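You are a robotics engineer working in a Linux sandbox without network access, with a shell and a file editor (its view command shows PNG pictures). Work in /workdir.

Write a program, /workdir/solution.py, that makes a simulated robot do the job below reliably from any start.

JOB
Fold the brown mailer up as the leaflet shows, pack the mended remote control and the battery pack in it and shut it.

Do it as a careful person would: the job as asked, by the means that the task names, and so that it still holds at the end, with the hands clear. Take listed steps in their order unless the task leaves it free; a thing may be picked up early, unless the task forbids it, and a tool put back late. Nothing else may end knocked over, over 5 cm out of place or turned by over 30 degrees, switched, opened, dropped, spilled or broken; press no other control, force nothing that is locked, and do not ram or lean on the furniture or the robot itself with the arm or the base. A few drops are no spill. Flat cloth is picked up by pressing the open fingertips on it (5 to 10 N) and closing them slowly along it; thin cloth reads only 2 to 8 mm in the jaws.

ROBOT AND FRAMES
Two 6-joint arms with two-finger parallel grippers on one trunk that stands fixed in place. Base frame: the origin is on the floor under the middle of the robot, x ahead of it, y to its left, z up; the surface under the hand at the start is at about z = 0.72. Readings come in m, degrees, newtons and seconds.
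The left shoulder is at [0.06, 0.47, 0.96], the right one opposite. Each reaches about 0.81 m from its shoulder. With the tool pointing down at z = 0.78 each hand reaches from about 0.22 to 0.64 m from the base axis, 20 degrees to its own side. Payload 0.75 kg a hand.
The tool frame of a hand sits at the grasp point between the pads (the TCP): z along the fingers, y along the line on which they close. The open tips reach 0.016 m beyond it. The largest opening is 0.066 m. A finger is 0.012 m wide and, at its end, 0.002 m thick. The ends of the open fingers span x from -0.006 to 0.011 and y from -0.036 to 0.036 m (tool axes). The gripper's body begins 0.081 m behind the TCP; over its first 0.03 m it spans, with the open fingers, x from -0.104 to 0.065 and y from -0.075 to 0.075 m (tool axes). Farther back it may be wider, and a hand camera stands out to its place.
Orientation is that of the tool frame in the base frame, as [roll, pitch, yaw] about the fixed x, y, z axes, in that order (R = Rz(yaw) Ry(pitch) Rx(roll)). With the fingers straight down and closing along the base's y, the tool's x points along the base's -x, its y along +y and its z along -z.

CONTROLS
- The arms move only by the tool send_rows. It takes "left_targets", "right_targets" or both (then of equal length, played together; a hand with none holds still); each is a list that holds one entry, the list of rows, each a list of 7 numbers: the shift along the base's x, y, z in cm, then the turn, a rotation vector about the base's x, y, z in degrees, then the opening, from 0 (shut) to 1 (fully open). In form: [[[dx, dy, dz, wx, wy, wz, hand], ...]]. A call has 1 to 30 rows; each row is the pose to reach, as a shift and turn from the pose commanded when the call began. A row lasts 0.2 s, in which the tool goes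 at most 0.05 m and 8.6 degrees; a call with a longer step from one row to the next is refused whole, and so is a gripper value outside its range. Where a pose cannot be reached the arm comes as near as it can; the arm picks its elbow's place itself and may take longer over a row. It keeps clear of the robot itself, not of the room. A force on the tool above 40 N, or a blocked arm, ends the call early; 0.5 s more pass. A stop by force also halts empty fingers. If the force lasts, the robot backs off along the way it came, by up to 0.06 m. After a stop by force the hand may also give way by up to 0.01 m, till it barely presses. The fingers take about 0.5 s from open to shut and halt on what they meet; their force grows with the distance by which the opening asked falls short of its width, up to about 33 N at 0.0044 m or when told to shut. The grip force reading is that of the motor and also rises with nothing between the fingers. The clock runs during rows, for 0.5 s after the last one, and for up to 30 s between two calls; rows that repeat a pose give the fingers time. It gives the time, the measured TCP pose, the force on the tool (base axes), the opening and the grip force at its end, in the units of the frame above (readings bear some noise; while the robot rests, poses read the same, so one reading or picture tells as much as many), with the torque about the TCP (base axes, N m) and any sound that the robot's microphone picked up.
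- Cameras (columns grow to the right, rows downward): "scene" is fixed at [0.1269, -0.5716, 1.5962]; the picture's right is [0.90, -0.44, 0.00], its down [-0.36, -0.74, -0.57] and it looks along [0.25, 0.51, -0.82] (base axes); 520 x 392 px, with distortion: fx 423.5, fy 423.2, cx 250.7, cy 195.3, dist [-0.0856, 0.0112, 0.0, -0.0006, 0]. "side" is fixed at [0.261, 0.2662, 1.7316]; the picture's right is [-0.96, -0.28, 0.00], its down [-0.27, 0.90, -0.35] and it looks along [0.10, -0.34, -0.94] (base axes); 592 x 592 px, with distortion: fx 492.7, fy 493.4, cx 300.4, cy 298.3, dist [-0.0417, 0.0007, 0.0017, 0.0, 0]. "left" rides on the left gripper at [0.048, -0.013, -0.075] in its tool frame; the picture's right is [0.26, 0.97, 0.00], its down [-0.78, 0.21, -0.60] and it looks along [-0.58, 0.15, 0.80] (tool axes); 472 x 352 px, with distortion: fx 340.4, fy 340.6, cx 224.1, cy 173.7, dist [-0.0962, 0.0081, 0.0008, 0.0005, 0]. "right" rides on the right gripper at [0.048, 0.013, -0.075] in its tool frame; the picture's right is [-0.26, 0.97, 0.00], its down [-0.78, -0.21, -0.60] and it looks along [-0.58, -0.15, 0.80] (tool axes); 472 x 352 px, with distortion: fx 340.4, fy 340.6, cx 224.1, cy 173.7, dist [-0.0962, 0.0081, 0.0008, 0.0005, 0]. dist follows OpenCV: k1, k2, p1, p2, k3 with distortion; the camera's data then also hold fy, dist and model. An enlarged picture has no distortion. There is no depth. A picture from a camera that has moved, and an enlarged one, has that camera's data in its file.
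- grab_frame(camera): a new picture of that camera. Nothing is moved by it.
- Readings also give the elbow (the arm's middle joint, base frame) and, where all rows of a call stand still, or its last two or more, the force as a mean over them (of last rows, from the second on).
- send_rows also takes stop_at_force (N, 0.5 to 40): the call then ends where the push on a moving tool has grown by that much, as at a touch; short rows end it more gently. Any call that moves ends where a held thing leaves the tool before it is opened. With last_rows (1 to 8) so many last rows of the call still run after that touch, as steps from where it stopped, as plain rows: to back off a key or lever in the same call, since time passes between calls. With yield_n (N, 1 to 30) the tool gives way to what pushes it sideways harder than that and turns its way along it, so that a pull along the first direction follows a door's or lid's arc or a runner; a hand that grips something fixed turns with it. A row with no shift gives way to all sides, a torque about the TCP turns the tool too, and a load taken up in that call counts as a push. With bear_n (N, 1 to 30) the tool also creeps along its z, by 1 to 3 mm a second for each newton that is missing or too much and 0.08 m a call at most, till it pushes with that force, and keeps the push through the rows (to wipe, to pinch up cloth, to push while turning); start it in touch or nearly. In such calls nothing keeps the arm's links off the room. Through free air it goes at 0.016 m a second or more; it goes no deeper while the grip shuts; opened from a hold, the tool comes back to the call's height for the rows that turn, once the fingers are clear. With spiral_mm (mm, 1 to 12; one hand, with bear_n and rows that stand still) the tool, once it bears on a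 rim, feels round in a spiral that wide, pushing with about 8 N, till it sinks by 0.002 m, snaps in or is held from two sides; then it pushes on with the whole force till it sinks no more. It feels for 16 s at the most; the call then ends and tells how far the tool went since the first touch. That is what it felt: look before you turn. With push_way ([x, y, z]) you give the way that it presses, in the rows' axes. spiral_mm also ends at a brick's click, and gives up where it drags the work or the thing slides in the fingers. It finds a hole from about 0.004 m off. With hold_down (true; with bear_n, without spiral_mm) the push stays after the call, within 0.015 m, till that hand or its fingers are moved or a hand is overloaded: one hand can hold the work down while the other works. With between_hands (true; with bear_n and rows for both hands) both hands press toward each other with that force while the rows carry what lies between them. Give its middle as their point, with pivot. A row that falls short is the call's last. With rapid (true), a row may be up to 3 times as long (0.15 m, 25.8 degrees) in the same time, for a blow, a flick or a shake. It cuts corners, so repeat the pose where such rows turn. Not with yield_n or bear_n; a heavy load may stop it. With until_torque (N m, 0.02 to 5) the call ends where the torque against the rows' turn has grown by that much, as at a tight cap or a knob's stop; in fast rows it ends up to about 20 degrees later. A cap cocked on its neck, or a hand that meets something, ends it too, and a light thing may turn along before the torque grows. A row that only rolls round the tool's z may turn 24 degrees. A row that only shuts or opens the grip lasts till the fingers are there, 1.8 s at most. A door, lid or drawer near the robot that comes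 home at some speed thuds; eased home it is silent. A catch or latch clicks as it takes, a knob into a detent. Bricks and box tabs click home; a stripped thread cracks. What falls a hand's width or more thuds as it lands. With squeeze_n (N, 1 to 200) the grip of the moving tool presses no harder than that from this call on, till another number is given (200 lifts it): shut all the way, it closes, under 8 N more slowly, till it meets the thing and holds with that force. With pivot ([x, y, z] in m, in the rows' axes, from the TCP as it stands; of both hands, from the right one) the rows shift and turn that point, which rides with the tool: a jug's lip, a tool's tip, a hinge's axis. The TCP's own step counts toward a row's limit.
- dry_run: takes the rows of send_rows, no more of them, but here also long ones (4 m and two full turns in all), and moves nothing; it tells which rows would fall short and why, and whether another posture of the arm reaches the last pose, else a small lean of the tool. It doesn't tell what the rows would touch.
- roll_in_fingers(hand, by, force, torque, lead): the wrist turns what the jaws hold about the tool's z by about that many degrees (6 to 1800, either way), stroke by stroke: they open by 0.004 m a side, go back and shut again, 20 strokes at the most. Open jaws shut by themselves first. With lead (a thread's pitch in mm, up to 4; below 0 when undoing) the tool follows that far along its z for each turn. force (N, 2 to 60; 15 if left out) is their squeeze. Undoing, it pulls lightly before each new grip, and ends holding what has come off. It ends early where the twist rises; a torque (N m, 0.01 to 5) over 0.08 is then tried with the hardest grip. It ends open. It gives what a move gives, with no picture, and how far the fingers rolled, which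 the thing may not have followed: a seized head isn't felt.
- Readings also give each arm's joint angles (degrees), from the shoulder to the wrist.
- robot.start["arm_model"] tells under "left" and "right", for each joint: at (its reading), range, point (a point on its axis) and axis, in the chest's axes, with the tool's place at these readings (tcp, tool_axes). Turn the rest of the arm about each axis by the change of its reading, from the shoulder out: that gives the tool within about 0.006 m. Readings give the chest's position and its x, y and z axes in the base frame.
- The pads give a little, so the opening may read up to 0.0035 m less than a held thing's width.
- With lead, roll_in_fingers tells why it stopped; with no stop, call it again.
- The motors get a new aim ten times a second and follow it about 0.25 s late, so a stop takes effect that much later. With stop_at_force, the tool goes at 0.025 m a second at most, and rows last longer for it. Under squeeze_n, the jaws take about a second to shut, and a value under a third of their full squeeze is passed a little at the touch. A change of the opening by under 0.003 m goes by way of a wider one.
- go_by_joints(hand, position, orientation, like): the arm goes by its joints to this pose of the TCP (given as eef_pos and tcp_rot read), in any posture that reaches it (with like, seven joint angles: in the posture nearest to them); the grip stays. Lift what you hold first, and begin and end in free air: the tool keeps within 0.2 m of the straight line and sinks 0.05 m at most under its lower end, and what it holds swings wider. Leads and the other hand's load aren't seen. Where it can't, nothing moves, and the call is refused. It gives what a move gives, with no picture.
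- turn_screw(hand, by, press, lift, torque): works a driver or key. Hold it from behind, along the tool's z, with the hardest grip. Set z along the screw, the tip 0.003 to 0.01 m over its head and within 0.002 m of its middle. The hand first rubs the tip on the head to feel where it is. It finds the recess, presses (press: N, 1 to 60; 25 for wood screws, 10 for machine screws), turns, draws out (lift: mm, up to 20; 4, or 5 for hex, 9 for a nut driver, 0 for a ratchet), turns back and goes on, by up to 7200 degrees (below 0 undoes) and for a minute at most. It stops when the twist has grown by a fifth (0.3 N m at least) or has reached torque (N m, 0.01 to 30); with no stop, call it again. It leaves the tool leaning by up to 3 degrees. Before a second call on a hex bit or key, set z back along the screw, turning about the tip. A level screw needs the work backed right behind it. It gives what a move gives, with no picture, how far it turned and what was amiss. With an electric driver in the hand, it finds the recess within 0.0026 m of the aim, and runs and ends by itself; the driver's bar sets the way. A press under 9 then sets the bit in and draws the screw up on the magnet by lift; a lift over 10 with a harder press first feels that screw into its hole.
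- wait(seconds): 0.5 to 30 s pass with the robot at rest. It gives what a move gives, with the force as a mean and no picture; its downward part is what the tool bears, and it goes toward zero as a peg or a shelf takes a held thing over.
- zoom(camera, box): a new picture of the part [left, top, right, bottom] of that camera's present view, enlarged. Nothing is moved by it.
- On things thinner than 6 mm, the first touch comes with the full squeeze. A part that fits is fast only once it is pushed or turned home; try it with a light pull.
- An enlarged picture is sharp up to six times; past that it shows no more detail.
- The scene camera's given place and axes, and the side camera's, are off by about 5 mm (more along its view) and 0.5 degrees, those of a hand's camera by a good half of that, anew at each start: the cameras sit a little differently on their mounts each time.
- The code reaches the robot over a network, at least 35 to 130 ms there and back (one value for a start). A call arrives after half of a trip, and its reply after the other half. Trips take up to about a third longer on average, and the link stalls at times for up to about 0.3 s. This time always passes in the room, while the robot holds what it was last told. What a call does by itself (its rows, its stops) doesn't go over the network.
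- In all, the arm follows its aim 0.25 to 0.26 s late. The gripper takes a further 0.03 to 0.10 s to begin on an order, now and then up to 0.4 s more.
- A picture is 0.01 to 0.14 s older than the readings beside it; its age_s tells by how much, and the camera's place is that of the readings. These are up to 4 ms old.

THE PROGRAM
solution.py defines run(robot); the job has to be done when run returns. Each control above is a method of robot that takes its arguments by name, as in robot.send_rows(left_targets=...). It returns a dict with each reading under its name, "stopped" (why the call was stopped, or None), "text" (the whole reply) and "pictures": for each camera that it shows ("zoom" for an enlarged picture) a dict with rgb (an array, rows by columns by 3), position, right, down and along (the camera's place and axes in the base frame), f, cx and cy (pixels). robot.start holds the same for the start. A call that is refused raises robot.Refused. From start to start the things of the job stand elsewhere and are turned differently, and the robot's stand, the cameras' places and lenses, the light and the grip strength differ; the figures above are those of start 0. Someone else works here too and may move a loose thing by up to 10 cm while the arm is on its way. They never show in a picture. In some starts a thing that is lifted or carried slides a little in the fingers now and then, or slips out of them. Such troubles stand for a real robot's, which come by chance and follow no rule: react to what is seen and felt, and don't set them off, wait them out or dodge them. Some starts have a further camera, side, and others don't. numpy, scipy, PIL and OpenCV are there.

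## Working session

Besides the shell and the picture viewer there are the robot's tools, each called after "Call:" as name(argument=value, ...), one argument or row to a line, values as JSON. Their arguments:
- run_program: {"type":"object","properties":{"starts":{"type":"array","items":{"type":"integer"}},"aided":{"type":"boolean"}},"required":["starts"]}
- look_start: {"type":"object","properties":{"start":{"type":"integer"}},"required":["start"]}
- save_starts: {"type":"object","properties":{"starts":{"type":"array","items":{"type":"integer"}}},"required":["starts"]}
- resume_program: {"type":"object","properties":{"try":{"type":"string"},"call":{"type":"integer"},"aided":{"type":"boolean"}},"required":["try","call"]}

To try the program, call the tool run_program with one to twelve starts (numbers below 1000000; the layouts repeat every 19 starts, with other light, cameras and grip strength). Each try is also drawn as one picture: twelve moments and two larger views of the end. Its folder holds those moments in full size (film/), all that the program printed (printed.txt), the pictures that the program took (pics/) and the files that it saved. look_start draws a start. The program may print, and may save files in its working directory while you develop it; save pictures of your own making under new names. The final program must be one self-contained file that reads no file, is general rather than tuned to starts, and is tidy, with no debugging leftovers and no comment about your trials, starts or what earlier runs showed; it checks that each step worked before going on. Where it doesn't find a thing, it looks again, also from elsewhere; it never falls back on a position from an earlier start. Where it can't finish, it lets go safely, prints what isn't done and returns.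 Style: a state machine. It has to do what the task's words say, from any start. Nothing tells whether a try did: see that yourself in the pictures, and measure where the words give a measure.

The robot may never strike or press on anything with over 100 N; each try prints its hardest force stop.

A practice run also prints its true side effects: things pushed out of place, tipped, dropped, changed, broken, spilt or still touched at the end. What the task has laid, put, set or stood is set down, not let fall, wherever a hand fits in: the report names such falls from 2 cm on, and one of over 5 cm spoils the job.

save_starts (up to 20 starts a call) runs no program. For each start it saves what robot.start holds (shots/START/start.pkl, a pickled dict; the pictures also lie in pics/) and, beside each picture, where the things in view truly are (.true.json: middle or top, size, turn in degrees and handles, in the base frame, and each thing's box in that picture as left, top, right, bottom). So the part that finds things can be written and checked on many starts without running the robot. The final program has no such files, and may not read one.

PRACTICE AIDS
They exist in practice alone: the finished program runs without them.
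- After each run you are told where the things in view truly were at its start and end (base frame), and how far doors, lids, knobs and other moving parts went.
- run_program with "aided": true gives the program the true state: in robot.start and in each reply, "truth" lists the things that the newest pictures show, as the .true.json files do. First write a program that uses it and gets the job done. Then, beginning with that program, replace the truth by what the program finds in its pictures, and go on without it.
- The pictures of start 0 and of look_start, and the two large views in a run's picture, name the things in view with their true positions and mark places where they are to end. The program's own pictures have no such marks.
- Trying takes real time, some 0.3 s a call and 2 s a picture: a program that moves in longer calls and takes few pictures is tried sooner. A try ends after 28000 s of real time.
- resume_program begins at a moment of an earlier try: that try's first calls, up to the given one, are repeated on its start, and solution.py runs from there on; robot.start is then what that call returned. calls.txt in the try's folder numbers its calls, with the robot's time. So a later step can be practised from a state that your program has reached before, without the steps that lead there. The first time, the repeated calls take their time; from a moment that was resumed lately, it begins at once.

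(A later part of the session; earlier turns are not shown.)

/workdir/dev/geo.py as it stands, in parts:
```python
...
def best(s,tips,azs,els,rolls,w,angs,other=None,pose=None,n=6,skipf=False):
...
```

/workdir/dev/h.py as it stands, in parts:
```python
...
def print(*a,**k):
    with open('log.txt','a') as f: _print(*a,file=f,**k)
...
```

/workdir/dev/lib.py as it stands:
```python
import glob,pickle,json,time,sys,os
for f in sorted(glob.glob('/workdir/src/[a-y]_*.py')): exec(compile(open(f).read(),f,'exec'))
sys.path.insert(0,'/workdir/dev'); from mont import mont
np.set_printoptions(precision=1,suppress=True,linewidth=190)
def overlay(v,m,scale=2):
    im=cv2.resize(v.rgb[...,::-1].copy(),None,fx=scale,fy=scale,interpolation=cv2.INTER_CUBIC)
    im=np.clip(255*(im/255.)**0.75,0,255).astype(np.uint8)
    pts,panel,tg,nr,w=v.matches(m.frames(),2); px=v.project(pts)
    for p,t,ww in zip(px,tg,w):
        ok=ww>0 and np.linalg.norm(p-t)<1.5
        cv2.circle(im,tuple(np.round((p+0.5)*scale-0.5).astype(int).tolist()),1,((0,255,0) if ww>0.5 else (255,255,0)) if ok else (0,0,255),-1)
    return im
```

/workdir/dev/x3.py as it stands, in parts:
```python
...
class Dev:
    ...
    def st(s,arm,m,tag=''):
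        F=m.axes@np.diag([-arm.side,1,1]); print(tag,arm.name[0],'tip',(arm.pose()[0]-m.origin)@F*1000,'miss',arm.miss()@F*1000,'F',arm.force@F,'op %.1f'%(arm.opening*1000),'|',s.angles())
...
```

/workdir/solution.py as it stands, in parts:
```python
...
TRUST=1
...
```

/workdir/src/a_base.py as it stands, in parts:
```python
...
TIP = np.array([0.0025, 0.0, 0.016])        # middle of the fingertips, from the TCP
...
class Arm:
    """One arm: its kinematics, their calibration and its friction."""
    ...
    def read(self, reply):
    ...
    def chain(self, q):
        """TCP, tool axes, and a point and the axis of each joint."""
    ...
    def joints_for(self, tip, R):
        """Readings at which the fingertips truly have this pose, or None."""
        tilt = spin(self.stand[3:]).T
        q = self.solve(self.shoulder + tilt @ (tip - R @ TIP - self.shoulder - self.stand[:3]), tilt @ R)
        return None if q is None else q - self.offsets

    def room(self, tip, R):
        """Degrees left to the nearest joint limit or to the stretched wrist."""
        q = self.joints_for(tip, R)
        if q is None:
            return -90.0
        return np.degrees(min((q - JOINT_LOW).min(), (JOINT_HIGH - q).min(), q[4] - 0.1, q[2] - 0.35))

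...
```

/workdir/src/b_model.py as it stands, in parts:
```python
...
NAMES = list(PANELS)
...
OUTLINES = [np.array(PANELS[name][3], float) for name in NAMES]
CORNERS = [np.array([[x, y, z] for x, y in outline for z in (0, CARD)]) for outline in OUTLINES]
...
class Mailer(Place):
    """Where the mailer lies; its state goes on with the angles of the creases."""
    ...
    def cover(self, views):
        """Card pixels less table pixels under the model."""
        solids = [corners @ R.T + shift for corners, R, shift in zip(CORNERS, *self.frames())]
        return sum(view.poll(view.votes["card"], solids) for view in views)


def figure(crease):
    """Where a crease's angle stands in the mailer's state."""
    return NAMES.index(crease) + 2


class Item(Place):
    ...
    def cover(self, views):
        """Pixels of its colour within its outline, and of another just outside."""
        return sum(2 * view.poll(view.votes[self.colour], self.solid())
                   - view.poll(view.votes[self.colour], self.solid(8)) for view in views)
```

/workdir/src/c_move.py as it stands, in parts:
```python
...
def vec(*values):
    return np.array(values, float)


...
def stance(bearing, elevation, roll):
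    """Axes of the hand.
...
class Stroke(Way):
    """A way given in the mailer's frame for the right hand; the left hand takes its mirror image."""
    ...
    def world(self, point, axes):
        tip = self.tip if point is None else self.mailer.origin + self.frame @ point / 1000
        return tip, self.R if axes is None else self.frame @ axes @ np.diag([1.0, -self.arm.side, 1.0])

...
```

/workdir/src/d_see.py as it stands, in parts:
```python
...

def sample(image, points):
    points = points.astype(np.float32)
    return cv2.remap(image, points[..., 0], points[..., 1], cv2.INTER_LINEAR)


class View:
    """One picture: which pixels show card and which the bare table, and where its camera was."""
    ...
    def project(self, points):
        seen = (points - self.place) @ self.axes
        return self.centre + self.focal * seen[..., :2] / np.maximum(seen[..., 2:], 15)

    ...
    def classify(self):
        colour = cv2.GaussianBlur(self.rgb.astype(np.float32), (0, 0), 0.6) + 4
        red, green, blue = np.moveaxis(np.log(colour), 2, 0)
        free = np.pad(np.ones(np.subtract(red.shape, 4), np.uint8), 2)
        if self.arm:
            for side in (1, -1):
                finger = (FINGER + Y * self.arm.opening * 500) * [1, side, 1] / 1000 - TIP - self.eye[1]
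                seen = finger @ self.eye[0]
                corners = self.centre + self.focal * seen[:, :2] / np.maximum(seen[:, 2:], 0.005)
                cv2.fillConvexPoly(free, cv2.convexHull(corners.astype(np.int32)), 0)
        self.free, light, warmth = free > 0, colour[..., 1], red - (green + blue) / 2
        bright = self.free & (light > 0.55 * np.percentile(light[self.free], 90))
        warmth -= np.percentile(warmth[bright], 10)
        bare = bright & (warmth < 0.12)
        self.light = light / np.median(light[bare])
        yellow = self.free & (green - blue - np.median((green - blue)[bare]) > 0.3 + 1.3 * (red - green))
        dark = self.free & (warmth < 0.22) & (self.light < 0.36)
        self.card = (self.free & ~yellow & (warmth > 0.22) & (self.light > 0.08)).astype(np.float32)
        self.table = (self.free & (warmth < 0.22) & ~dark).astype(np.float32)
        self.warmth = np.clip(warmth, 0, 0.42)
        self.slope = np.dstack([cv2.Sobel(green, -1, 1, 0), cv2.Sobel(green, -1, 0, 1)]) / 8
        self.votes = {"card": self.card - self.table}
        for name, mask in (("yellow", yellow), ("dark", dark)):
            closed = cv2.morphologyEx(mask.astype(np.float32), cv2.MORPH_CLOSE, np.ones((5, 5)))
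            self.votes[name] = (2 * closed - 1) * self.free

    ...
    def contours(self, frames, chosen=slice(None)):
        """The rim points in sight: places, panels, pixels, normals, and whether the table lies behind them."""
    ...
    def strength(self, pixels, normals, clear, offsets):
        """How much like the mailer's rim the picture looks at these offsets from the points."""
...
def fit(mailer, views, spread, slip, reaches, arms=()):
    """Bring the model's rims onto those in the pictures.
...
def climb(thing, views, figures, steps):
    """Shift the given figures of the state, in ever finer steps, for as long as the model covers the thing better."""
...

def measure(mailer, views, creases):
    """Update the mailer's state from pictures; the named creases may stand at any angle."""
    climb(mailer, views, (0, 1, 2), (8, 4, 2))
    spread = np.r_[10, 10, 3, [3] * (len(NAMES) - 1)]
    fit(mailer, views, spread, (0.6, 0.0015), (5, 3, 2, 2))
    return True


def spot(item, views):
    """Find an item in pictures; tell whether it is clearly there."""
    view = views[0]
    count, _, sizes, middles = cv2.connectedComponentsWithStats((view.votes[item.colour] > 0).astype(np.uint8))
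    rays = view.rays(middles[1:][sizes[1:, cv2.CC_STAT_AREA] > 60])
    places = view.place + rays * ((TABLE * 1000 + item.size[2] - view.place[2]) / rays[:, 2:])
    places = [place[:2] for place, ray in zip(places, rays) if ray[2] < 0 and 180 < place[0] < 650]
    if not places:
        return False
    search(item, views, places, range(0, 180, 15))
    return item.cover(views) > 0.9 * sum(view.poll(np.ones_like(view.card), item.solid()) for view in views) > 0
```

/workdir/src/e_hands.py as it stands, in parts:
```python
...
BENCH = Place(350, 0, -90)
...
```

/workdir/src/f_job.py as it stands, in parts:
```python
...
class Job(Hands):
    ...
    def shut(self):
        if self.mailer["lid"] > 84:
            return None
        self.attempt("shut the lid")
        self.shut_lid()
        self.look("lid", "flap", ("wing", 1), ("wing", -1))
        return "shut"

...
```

```bash
cd /workdir
cat > dev/ld.py <<'E'
exec(open('/workdir/dev/lib.py').read())
def short(n): return n if isinstance(n,str) else ('R' if n[1]>0 else 'L')+''.join(w[0] for w in n[0].split())
def load(f):
    d=pickle.load(open(f,'rb')); vs=[]; arms={}
    for p,a in d['views']:
        p=dict(p,rgb=cv2.imdecode(np.frombuffer(p['rgb'],np.uint8),1)); arm=None
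        if a: arm=arms.setdefault(a['name'],Arm.__new__(Arm)); arm.__dict__.update(a)
        vs.append(View(p,arm))
    d['views']=vs; d['arms']=list(arms.values()); return d
def mk(st): m=Mailer(0,0,0); m.state[:]=st; return m
def tstate(d): return np.where(d['known'],d['truth'],d['before'])
def show(st,known=None,lim=3): return ' '.join('%s=%.0f'%(short(n),st[figure(n)]) for n in NAMES[1:] if (known is None or known[figure(n)]) and abs(st[figure(n)])>=lim)
def grid_im(ims,cols,out):
    while len(ims)%cols: ims.append(ims[0]*0)
    cv2.imwrite(out,np.vstack([np.hstack(ims[i:i+cols]) for i in range(0,len(ims),cols)]))
E
python3 - <<'E'
exec(open('/workdir/dev/ld.py').read())
ims=[]
for k in (11,17,27,28):
    d=load('runs/078_start0/look%02d.pkl'%k); m=mk(tstate(d))
    ims+=[overlay(v,m,1.5) for v in d['views']]
grid_im(ims,2,'view/o1.png')
E
```

```text
(no output)
```

View /workdir/view/o1.png

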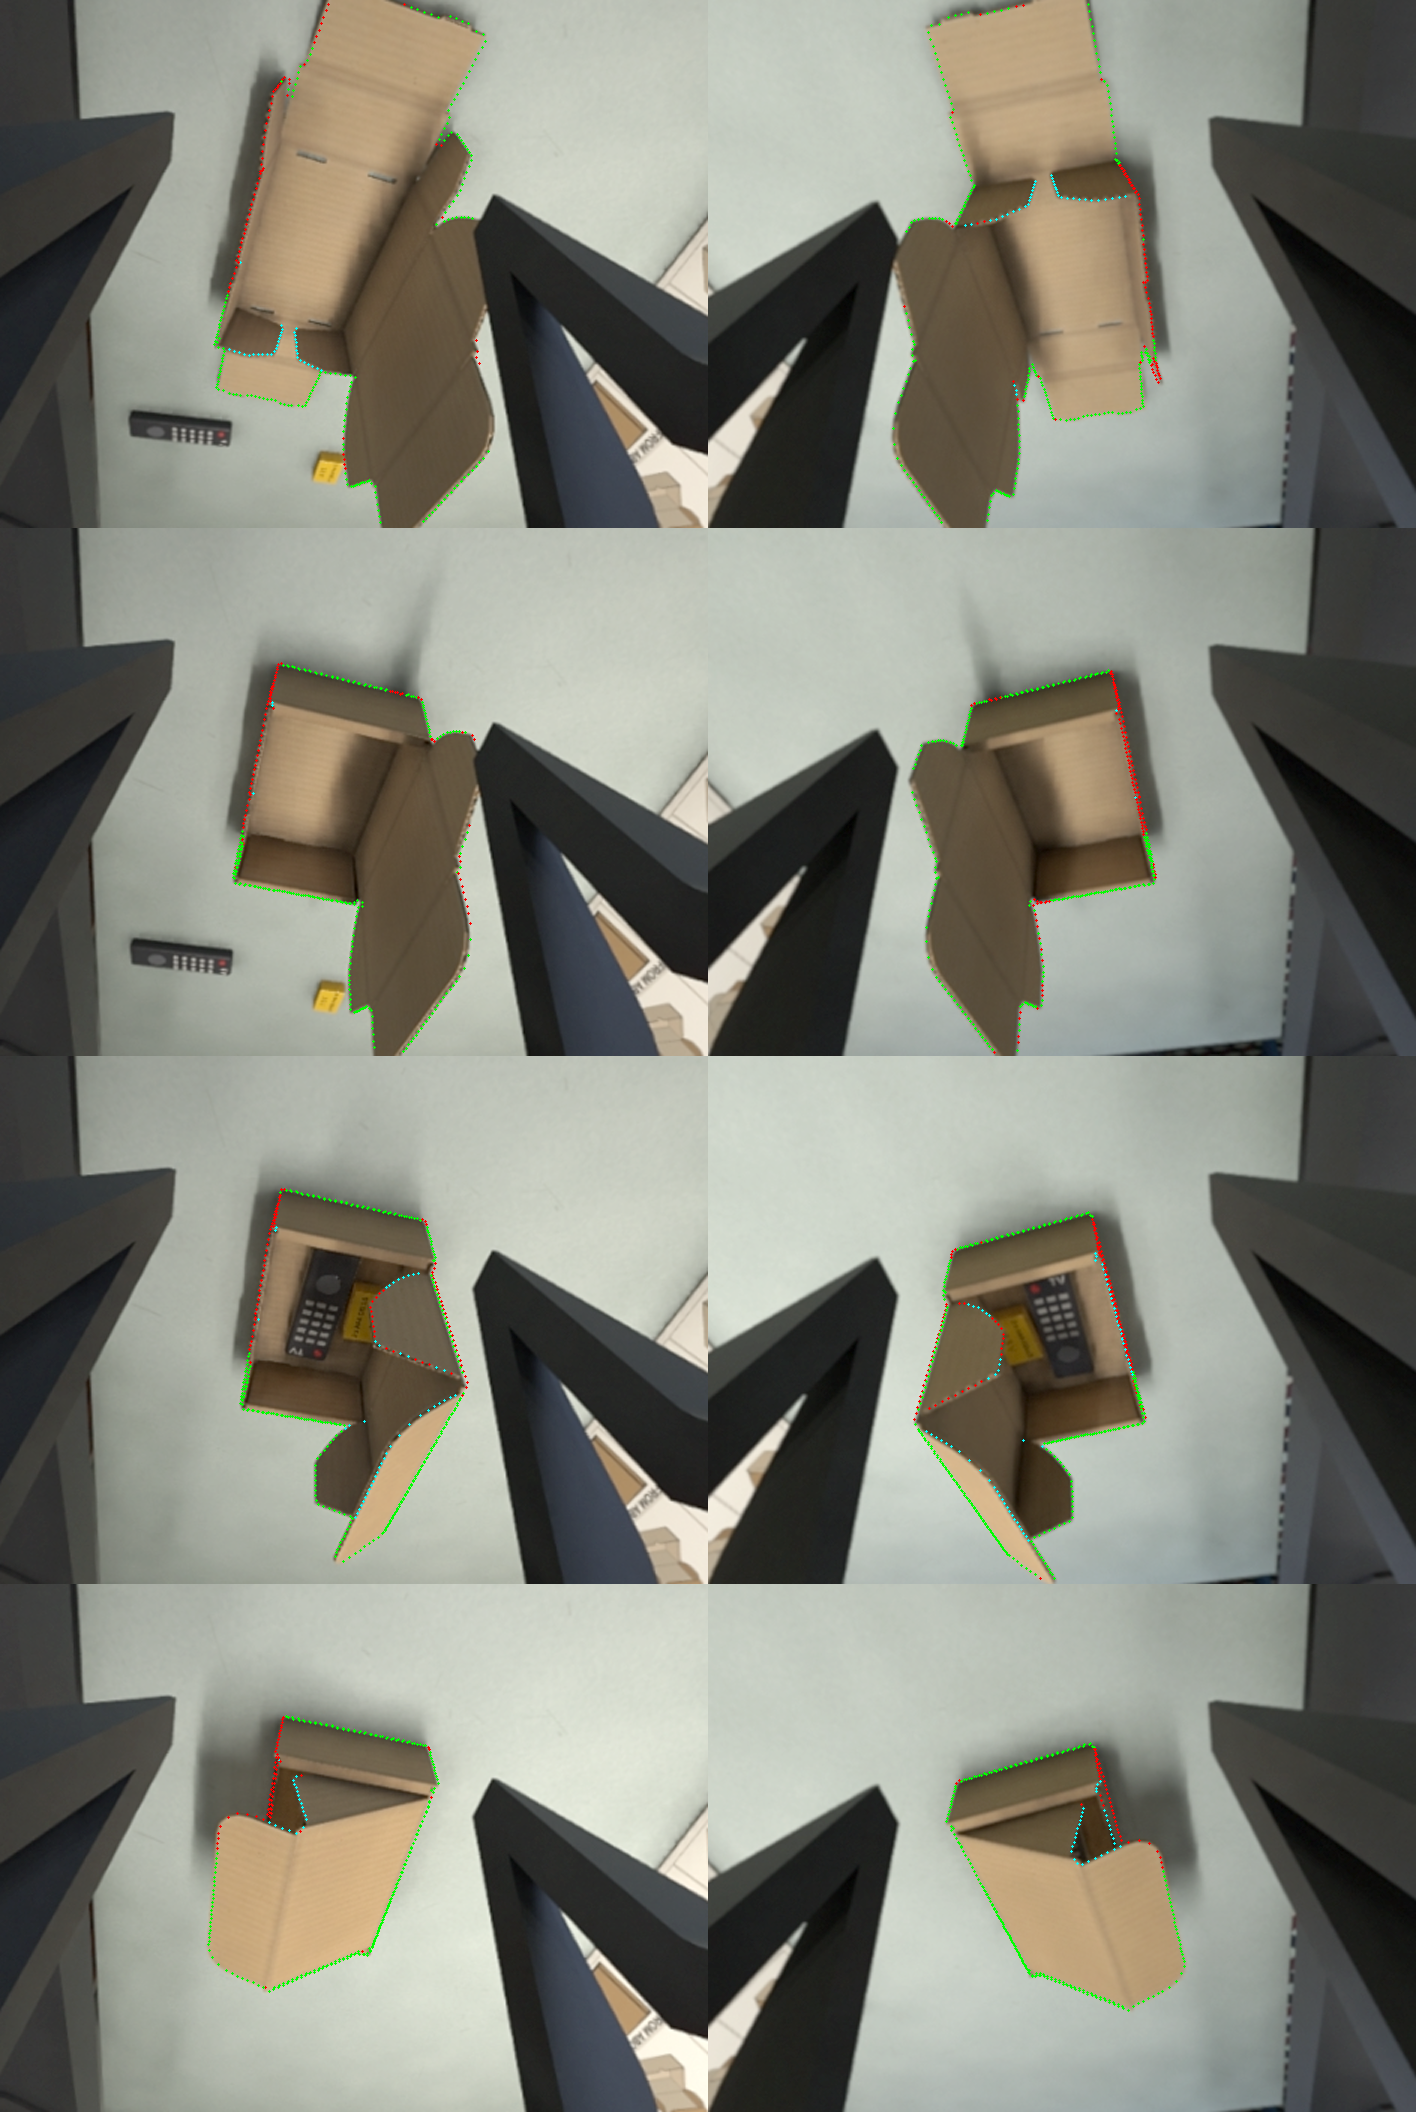

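```bash
cd /workdir && python3 - <<'E'
exec(open('/workdir/dev/ld.py').read())
ims=[]
for f in ('078_start0/look11','078_start1/look18','078_start2/look24','078_start4/look30'):
    d=load('runs/%s.pkl'%f)
    for v in d['views'][1:]:
        c=np.zeros(v.rgb.shape,np.uint8); c[v.card>0]=(60,130,200); c[v.table>0]=(200,200,200); c[v.votes['dark']>0]=(120,0,0); c[v.votes['yellow']>0]=(0,255,255)
        ims+=[v.rgb[...,::-1],c,cv2.cvtColor((v.warmth*600).astype(np.uint8),cv2.COLOR_GRAY2BGR)]
grid_im(ims,3,'view/o1.png')
E
```

```text
(no output)
```

View /workdir/view/o1.png

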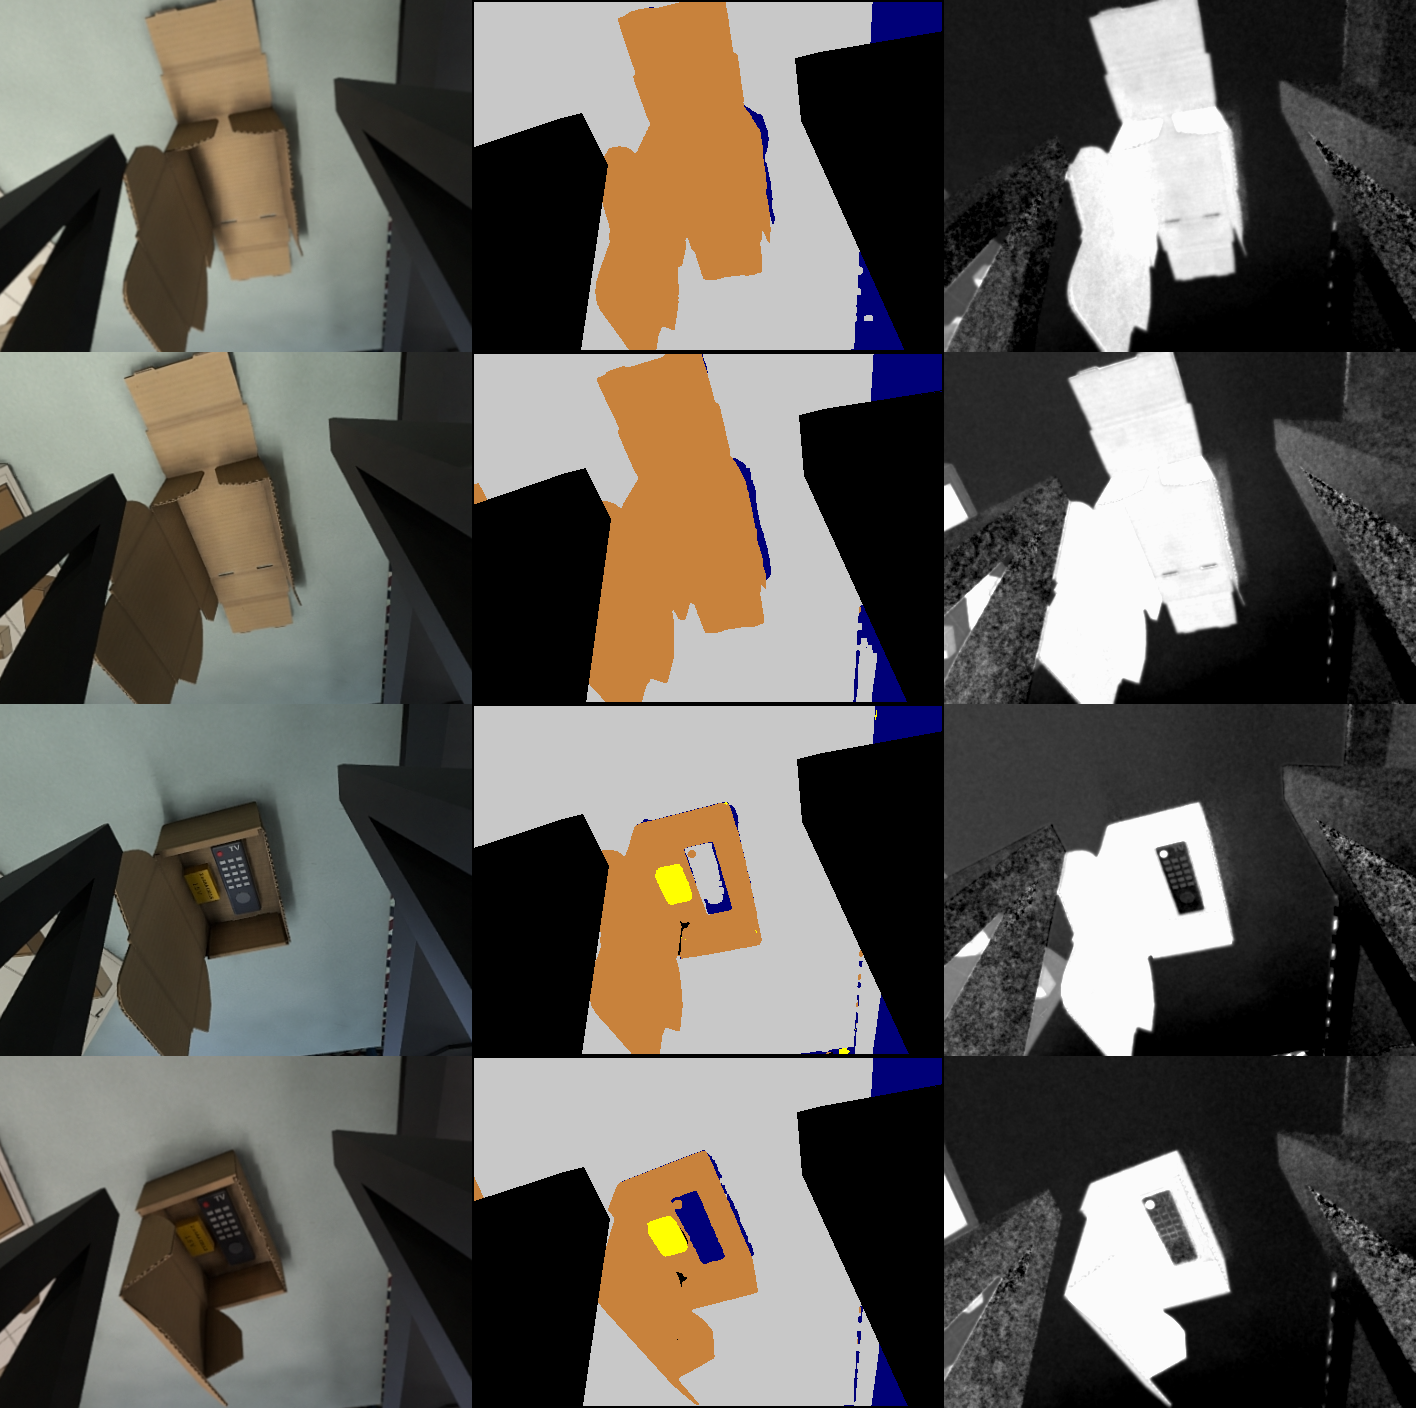

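```bash
cd /workdir && python3 - <<'E'
def sub(f,a,b):
    s=open(f).read(); assert s.count(a)==1,(f,a,s.count(a)); open(f,'w').write(s.replace(a,b))
f='src/d_see.py'
sub(f,"self.table = (self.free & (warmth < 0.22) & ~dark).astype(np.float32)","self.table = (self.free & (warmth < 0.22) & (self.light > (0.17 if self.arm else 0.36))).astype(np.float32)")
s=open(f).read(); i=s.index('def measure('); j=s.index('def spot(')
s=s[:i]+'''def rim_marks(mailer, views):
    """For each rim point in sight, how well an edge shows there, from 0 to 1."""
    frames, marks = mailer.frames(), [np.zeros(0)]
    for view in views:
        _, _, pixels, normals, clear = view.contours(frames)
        if len(pixels):
            marks.append(view.strength(pixels, normals, clear, np.arange(-1.5, 1.6, 0.75)).max(1).clip(0, 1))
    return np.concatenate(marks)


def likeness(mailer, views):
    return mailer.cover(views) + 12 * (rim_marks(mailer, views) - 0.5).sum()


def scan(mailer, views, crease):
    """Try a crease at all angles and keep the one that looks best."""
    start, scores = mailer[crease], []
    low, high = SWING.get(crease if isinstance(crease, str) else crease[0], (-45, 125))
    for angle in [start, *np.arange(low, high, 3.0)]:
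        mailer[crease] = angle
        scores.append((likeness(mailer, views) - 0.3 * abs(angle - start), angle))
    mailer[crease] = max(scores)[1]
    return abs(mailer[crease] - start) > 4


def measure(mailer, views, creases, earlier):
    """Update the mailer's state from pictures, and tell whether the model then agrees with them.

    The named creases may stand at any angle; the search begins at the expected angles and at the earlier ones.
    """
    named, results = [figure(crease) for crease in creases], []
    starts = [mailer.state.copy(), mailer.state.copy()]
    starts[1][named] = earlier[named]
    spread = np.r_[10, 10, 3, [2.0] * (len(NAMES) - 1)]
    spread[named] = 8
    for mailer.state in starts[:1 + bool(named)]:
        for _ in range(3):
            climb(mailer, views, (0, 1, 2), (8, 4, 2))
            fit(mailer, views, spread, (0.6, 0.0015), (6, 4, 2))
            if not any([scan(mailer, views, crease) for crease in creases]):
                break
        fit(mailer, views, spread, (0.6, 0.0015), (3, 2, 2))
        results.append((likeness(mailer, views), mailer.state.tolist()))
    mailer.state = np.array(max(results)[1])
    marks = rim_marks(mailer, views)
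    mailer.q = len(marks), np.mean(marks > 0.45)
    return len(marks) > 60 * len(views) and np.mean(marks > 0.45) > 0.7


'''+s[j:]
s=s.replace('''

def sample(''','''
SWING = {"front": (0, 105), "back": (0, 105), "lid": (-15, 96), "flap": (-15, 115), "outer": (0, 96), "top": (0, 105),
         "inner": (-6, 120)}


def sample(''',1)
open(f,'w').write(s)
E
cat > dev/tm.py <<'E'
# offline test of measure: tm.py glob [mode]   mode 0 normal, 1 = picture of the previous look (step failed)
exec(open('/workdir/dev/ld.py').read()); cv2.setNumThreads(1)
def one(a):
    f,prev,mode=a; d=load(f); p=load(prev) if prev else d
    if len(d['creases'])>8: return None
    m=mk(d['before']); t=d
    if mode:
        if not d['creases']: return None
        t=p
    tr=np.where(t['known'],t['truth'],np.nan); t0=time.time(); ok=measure(m,t['views'],d['creases'],tstate(p)); e=m.state-tr
    e=np.nan_to_num(e); k=t['known'].copy()
    for s in (1,-1):
        if tstate(t)[figure(('outer',s))]>80: k[figure(('front ear',s))]=k[figure(('back ear',s))]=False
    return f[5:-4],ok,m.q,e,k,time.time()-t0,show(tstate(t),np.array([0,0,0]+[n in d['creases'] for n in NAMES[1:]],bool),0)
if __name__=='__main__':
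    from multiprocessing import Pool
    jobs=[]
    for r in sorted(glob.glob('runs/'+sys.argv[1])):
        fs=sorted(glob.glob(r+'/look*.pkl')); jobs+=[(f,fs[i-1] if i else None,int(sys.argv[2])) for i,f in enumerate(fs)]
    R=[r for r in Pool(2).map(one,jobs,1) if r]; E=np.array([np.where(r[4],r[3],np.nan) for r in R])
    for n,ok,q,e,k,t,tr in R:
        if not ok or np.abs(e[:2]).max()>2 or abs(e[2])>1 or np.abs(e[3:]*k[3:]).max()>float(sys.argv[3] if sys.argv[3:] else 3.5): print(n,ok,'%d %.2f'%q,e[:3],show(e,k,2.5),'| truth',tr)
    print('rms',dict(zip(['x','y','yaw']+[short(n) for n in NAMES[1:]],np.sqrt(np.nanmean(E**2,0)).round(1).tolist())))
    print('n',len(R),'time',np.mean([r[5] for r in R]),max(r[5] for r in R),'agree pct',np.percentile([r[2][1] for r in R],[0,5,25,50])*100)
E
export OMP_NUM_THREADS=1 OPENBLAS_NUM_THREADS=1; time python3 dev/tm.py '078_*' 0
```

```text
078_start0/look10 True 629 0.85 [-0.4 -0.4  0. ] Lw=-4 | truth back=86 lid=3 Rbe=-9 Lbe=-9
078_start0/look11 True 662 0.92 [-0.5  0.3  0.3] Lw=-4 | truth front=82 back=81 Rfe=85 Rbe=87
078_start0/look12 True 707 0.96 [-0.6  0.4  0.3] Lbe=3 Lw=-4 | truth front=81 back=80 Lfe=86 Lbe=87
078_start0/look13 True 746 0.95 [-1.  -0.1 -0.6] Lw=-4 | truth front=86 back=87
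078_start0/look14 True 369 0.82 [ 0.   2.5 -0. ] Lw=-3 | truth Ro=49 Rt=50 Ri=-0
078_start0/look15 True 755 0.95 [-0.6 -0.2 -0. ] Rw=-3 Ri=8 Lw=-3 | truth Ro=90 Rt=82 Ri=97
078_start0/look16 True 340 0.74 [-0.3 -2.2  0. ] Ro=3 | truth Lo=48 Lt=50 Li=-0
078_start0/look17 True 806 0.87 [-0.5 -0.3  0. ] Lw=-4 Lo=3 Lt=-32 Li=-53 | truth Lo=90 Lt=83 Li=97
078_start0/look26 True 924 0.93 [-1.3  0.2  0.1] Rw=3 Lw=-3 Lo=4 | truth flap=53 Rw=86
078_start0/look27 True 953 0.92 [-1.4  0.4 -0. ] Rw=3 Lw=7 Lo=3 | truth flap=53 Lw=90
078_start0/look28 True 626 0.96 [-0.2  0.2  0.1] Rw=-9 | truth lid=54 flap=53 Rw=88 Lw=90
078_start0/look29 True 633 0.97 [ 0.   0.5 -0.1] front=3 Rw=-4 | truth lid=54 flap=53 Rw=88 Lw=90
078_start0/look31 True 643 0.96 [-0.1  0.7  0.1] Rw=14 Lw=7 | truth lid=54 flap=53 Rw=88 Lw=90
078_start1/look23 True 748 0.97 [-0.  -0.2 -0. ] Rt=18 Ri=-10 | truth Ro=90 Rt=76 Ri=103
078_start1/look25 True 788 0.91 [-1.3  0.  -0.1] Rw=-3 Lt=-27 Li=-58 | truth Lo=90 Lt=80 Li=99
078_start1/look33 True 858 0.94 [ 0.1  0.  -0.3] lid=4 flap=-3 Lo=3 | truth flap=46 Lw=13
078_start1/look34 True 869 0.95 [-0.5  0.3 -0.3] Lw=4 | truth flap=49 Lw=81
078_start2/look16 True 843 0.95 [-1.1  0.7 -0.3] Rw=-4 Rt=-32 Ri=9 | truth Ro=90 Rt=82 Ri=98
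078_start2/look18 True 748 0.94 [-1.2  0.4 -0.1] Lt=-35 Li=6 | truth Lo=90 Lt=81 Li=99
078_start2/look21 True 683 0.95 [-2.7  0.4  0. ] front=4 back=-3 lid=3 | truth 
078_start2/look24 True 701 0.94 [-3.1  0.3  0. ] front=4 back=-3 lid=3 | truth 
078_start4/look18 True 826 0.97 [-0.2  0.2 -0.3] Rw=-4 Rt=-38 Ri=7 | truth Ro=90 Rt=81 Ri=99
078_start4/look20 True 767 0.98 [-0.6  0.2 -0. ] Lt=-38 Li=6 | truth Lo=90 Lt=81 Li=98
078_start4/look28 True 854 0.96 [ 0.3  0.7 -0. ] lid=5 flap=-3 Lo=3 | truth flap=48 Lw=10
078_start4/look30 True 824 0.96 [ 0.   0.7 -0. ] Lw=4 | truth flap=46 Lw=87
078_start4/look32 True 712 0.93 [-0.2  0.8 -0.1] lid=-8 Rw=-22 Lw=-26 | truth lid=91 flap=90 Rw=89 Lw=89
rms {'x': 0.8, 'y': 0.6, 'yaw': 0.1, 'front': 1.1, 'back': 0.9, 'lid': 1.7, 'flap': 1.5, 'Rfe': 0.8, 'Rbe': 0.6, 'Rw': 3.3, 'Ro': 1.3, 'Rt': 5.4, 'Ri': 1.9, 'Lfe': 0.7, 'Lbe': 0.8, 'Lw': 3.5, 'Lo': 1.4, 'Lt': 6.8, 'Li': 8.1}
n 101 time 7.748405850759827 35.54178047180176 agree pct [72.5 82.6 92.8 95.9]
real	6m49.406s
user	12m55.436s
sys	0m1.131s
```

```bash
cd /workdir && python3 - <<'E'
exec(open('/workdir/dev/ld.py').read())
ims=[]
for f in ('078_start2/look21','078_start1/look23','078_start4/look32'):
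    d=load('runs/%s.pkl'%f); m=mk(tstate(d)); print(show(m.state))
    ims+=[overlay(v,m,3)[130:830,370:1070] for v in d['views']]
grid_im(ims,2,'view/o1.png')
E
```

```text
front=87 back=85 Rfe=90 Rbe=90 Ro=90 Rt=82 Ri=98 Lfe=90 Lbe=90 Lo=90 Lt=81 Li=99
front=89 back=85 Rfe=90 Rbe=85 Ro=90 Rt=76 Ri=103 Lfe=86 Lbe=85 Lt=16
front=89 back=91 lid=91 flap=90 Rfe=90 Rbe=90 Rw=89 Ro=90 Rt=94 Ri=86 Lfe=90 Lbe=90 Lw=89 Lo=90 Lt=82 Li=98
```

View /workdir/view/o1.png

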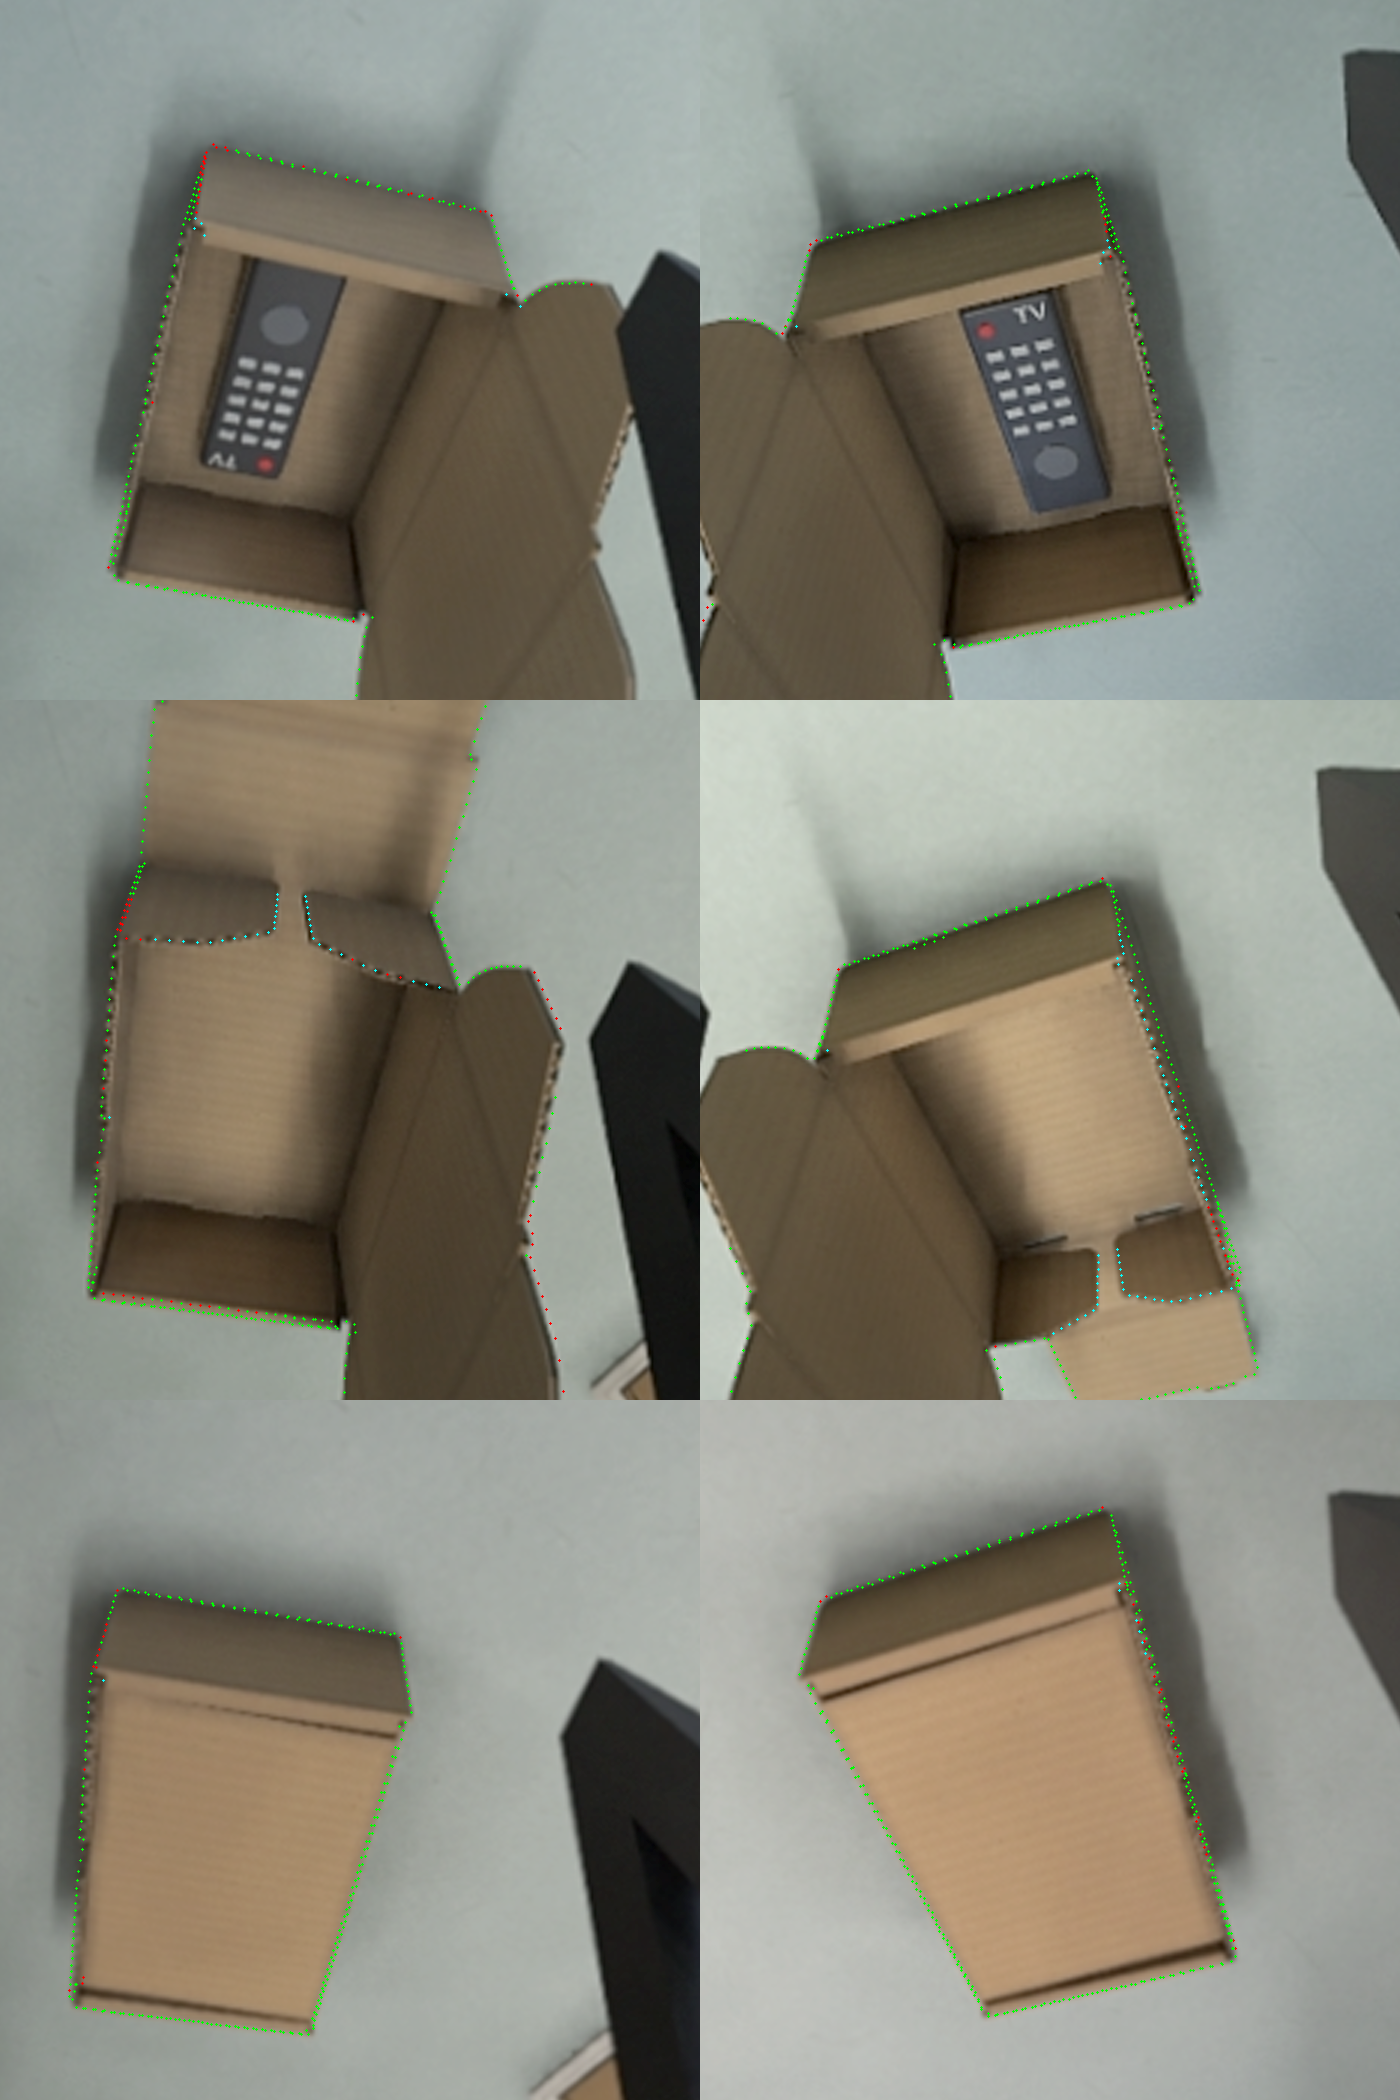

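```bash
cd /workdir && cat > dev/lk.py <<'E'
exec(open('/workdir/dev/ld.py').read())
d0=load('runs/078_start0/look11.pkl'); raw=pickle.load(open('runs/078_start0/look11.pkl','rb'))['views']
def fake(arm,p,point,axes,place=BENCH):
    tip,R=Stroke(arm,place).world(point,axes); q=arm.joints_for(tip,R)
    if q is None: return None
    tcp,A=arm.chain(q)[:2]; arm.q=q; E=A@arm.eye[0]
    v=View(dict(p,rgb=cv2.imdecode(np.frombuffer(p['rgb'],np.uint8),1),right=E[:,0],down=E[:,1],along=E[:,2],position=tcp+A@(arm.eye[1]+TIP)),arm); v.room=arm.room(tip,R); return v
def draw(v,m):
    im=np.full((352,472,3),200,np.uint8); F=m.frames(); px=np.stack(np.meshgrid(np.arange(472),np.arange(352)),-1).reshape(-1,2)[::1]
    for k in np.argsort([-np.linalg.norm(c.mean(0)@R.T+t-v.place) for c,R,t in zip(CORNERS,*F)]):
        P=v.project(np.c_[OUTLINES[k],np.full(len(OUTLINES[k]),1.5)]@F[0][k].T+F[1][k]).astype(np.int32); g=0.5+0.5*abs(F[0][k][2,2]); cv2.fillPoly(im,[P],(100*g,160*g,220*g)); cv2.polylines(im,[P],True,(0,0,0))
    im[~v.free]//=3; return im
if __name__=='__main__':
    S=[tstate(load('runs/078_start0/look%02d.pkl'%k)) for k in (5,9,11,27)]; ims=[]
    for L in eval(sys.argv[1]):
        v=fake(d0['arms'][1],raw[1][0],vec(*L[0]),stance(*L[1])); print(L,v.room,v.place)
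        ims+=[cv2.resize(draw(v,mk(s)),None,fx=.75,fy=.75,interpolation=cv2.INTER_AREA) for s in S]
    grid_im(ims,4,'view/o1.png')
E
python3 dev/lk.py "[((240,-20,290),(0,88,0)),((230,-80,290),(-18,86,0)),((230,-80,290),(-18,95,0)),((220,-90,270),(-35,100,0)),((240,-80,290),(-30,100,-20))]"
```

```text
((240, -20, 290), (0, 88, 0)) 43.43988830619637 [ 316.2 -290.9 1098.2]
((230, -80, 290), (-18, 86, 0)) 46.72250073837865 [ 240.2 -277.1 1096.4]
((230, -80, 290), (-18, 95, 0)) 38.081512273292404 [ 244.6 -263.6 1103.8]
((220, -90, 270), (-35, 100, 0)) 36.31136064480314 [ 230.7 -237.9 1086.9]
((240, -80, 290), (-30, 100, -20)) 33.0699084500262 [ 256.3 -270.5 1107.2]
```

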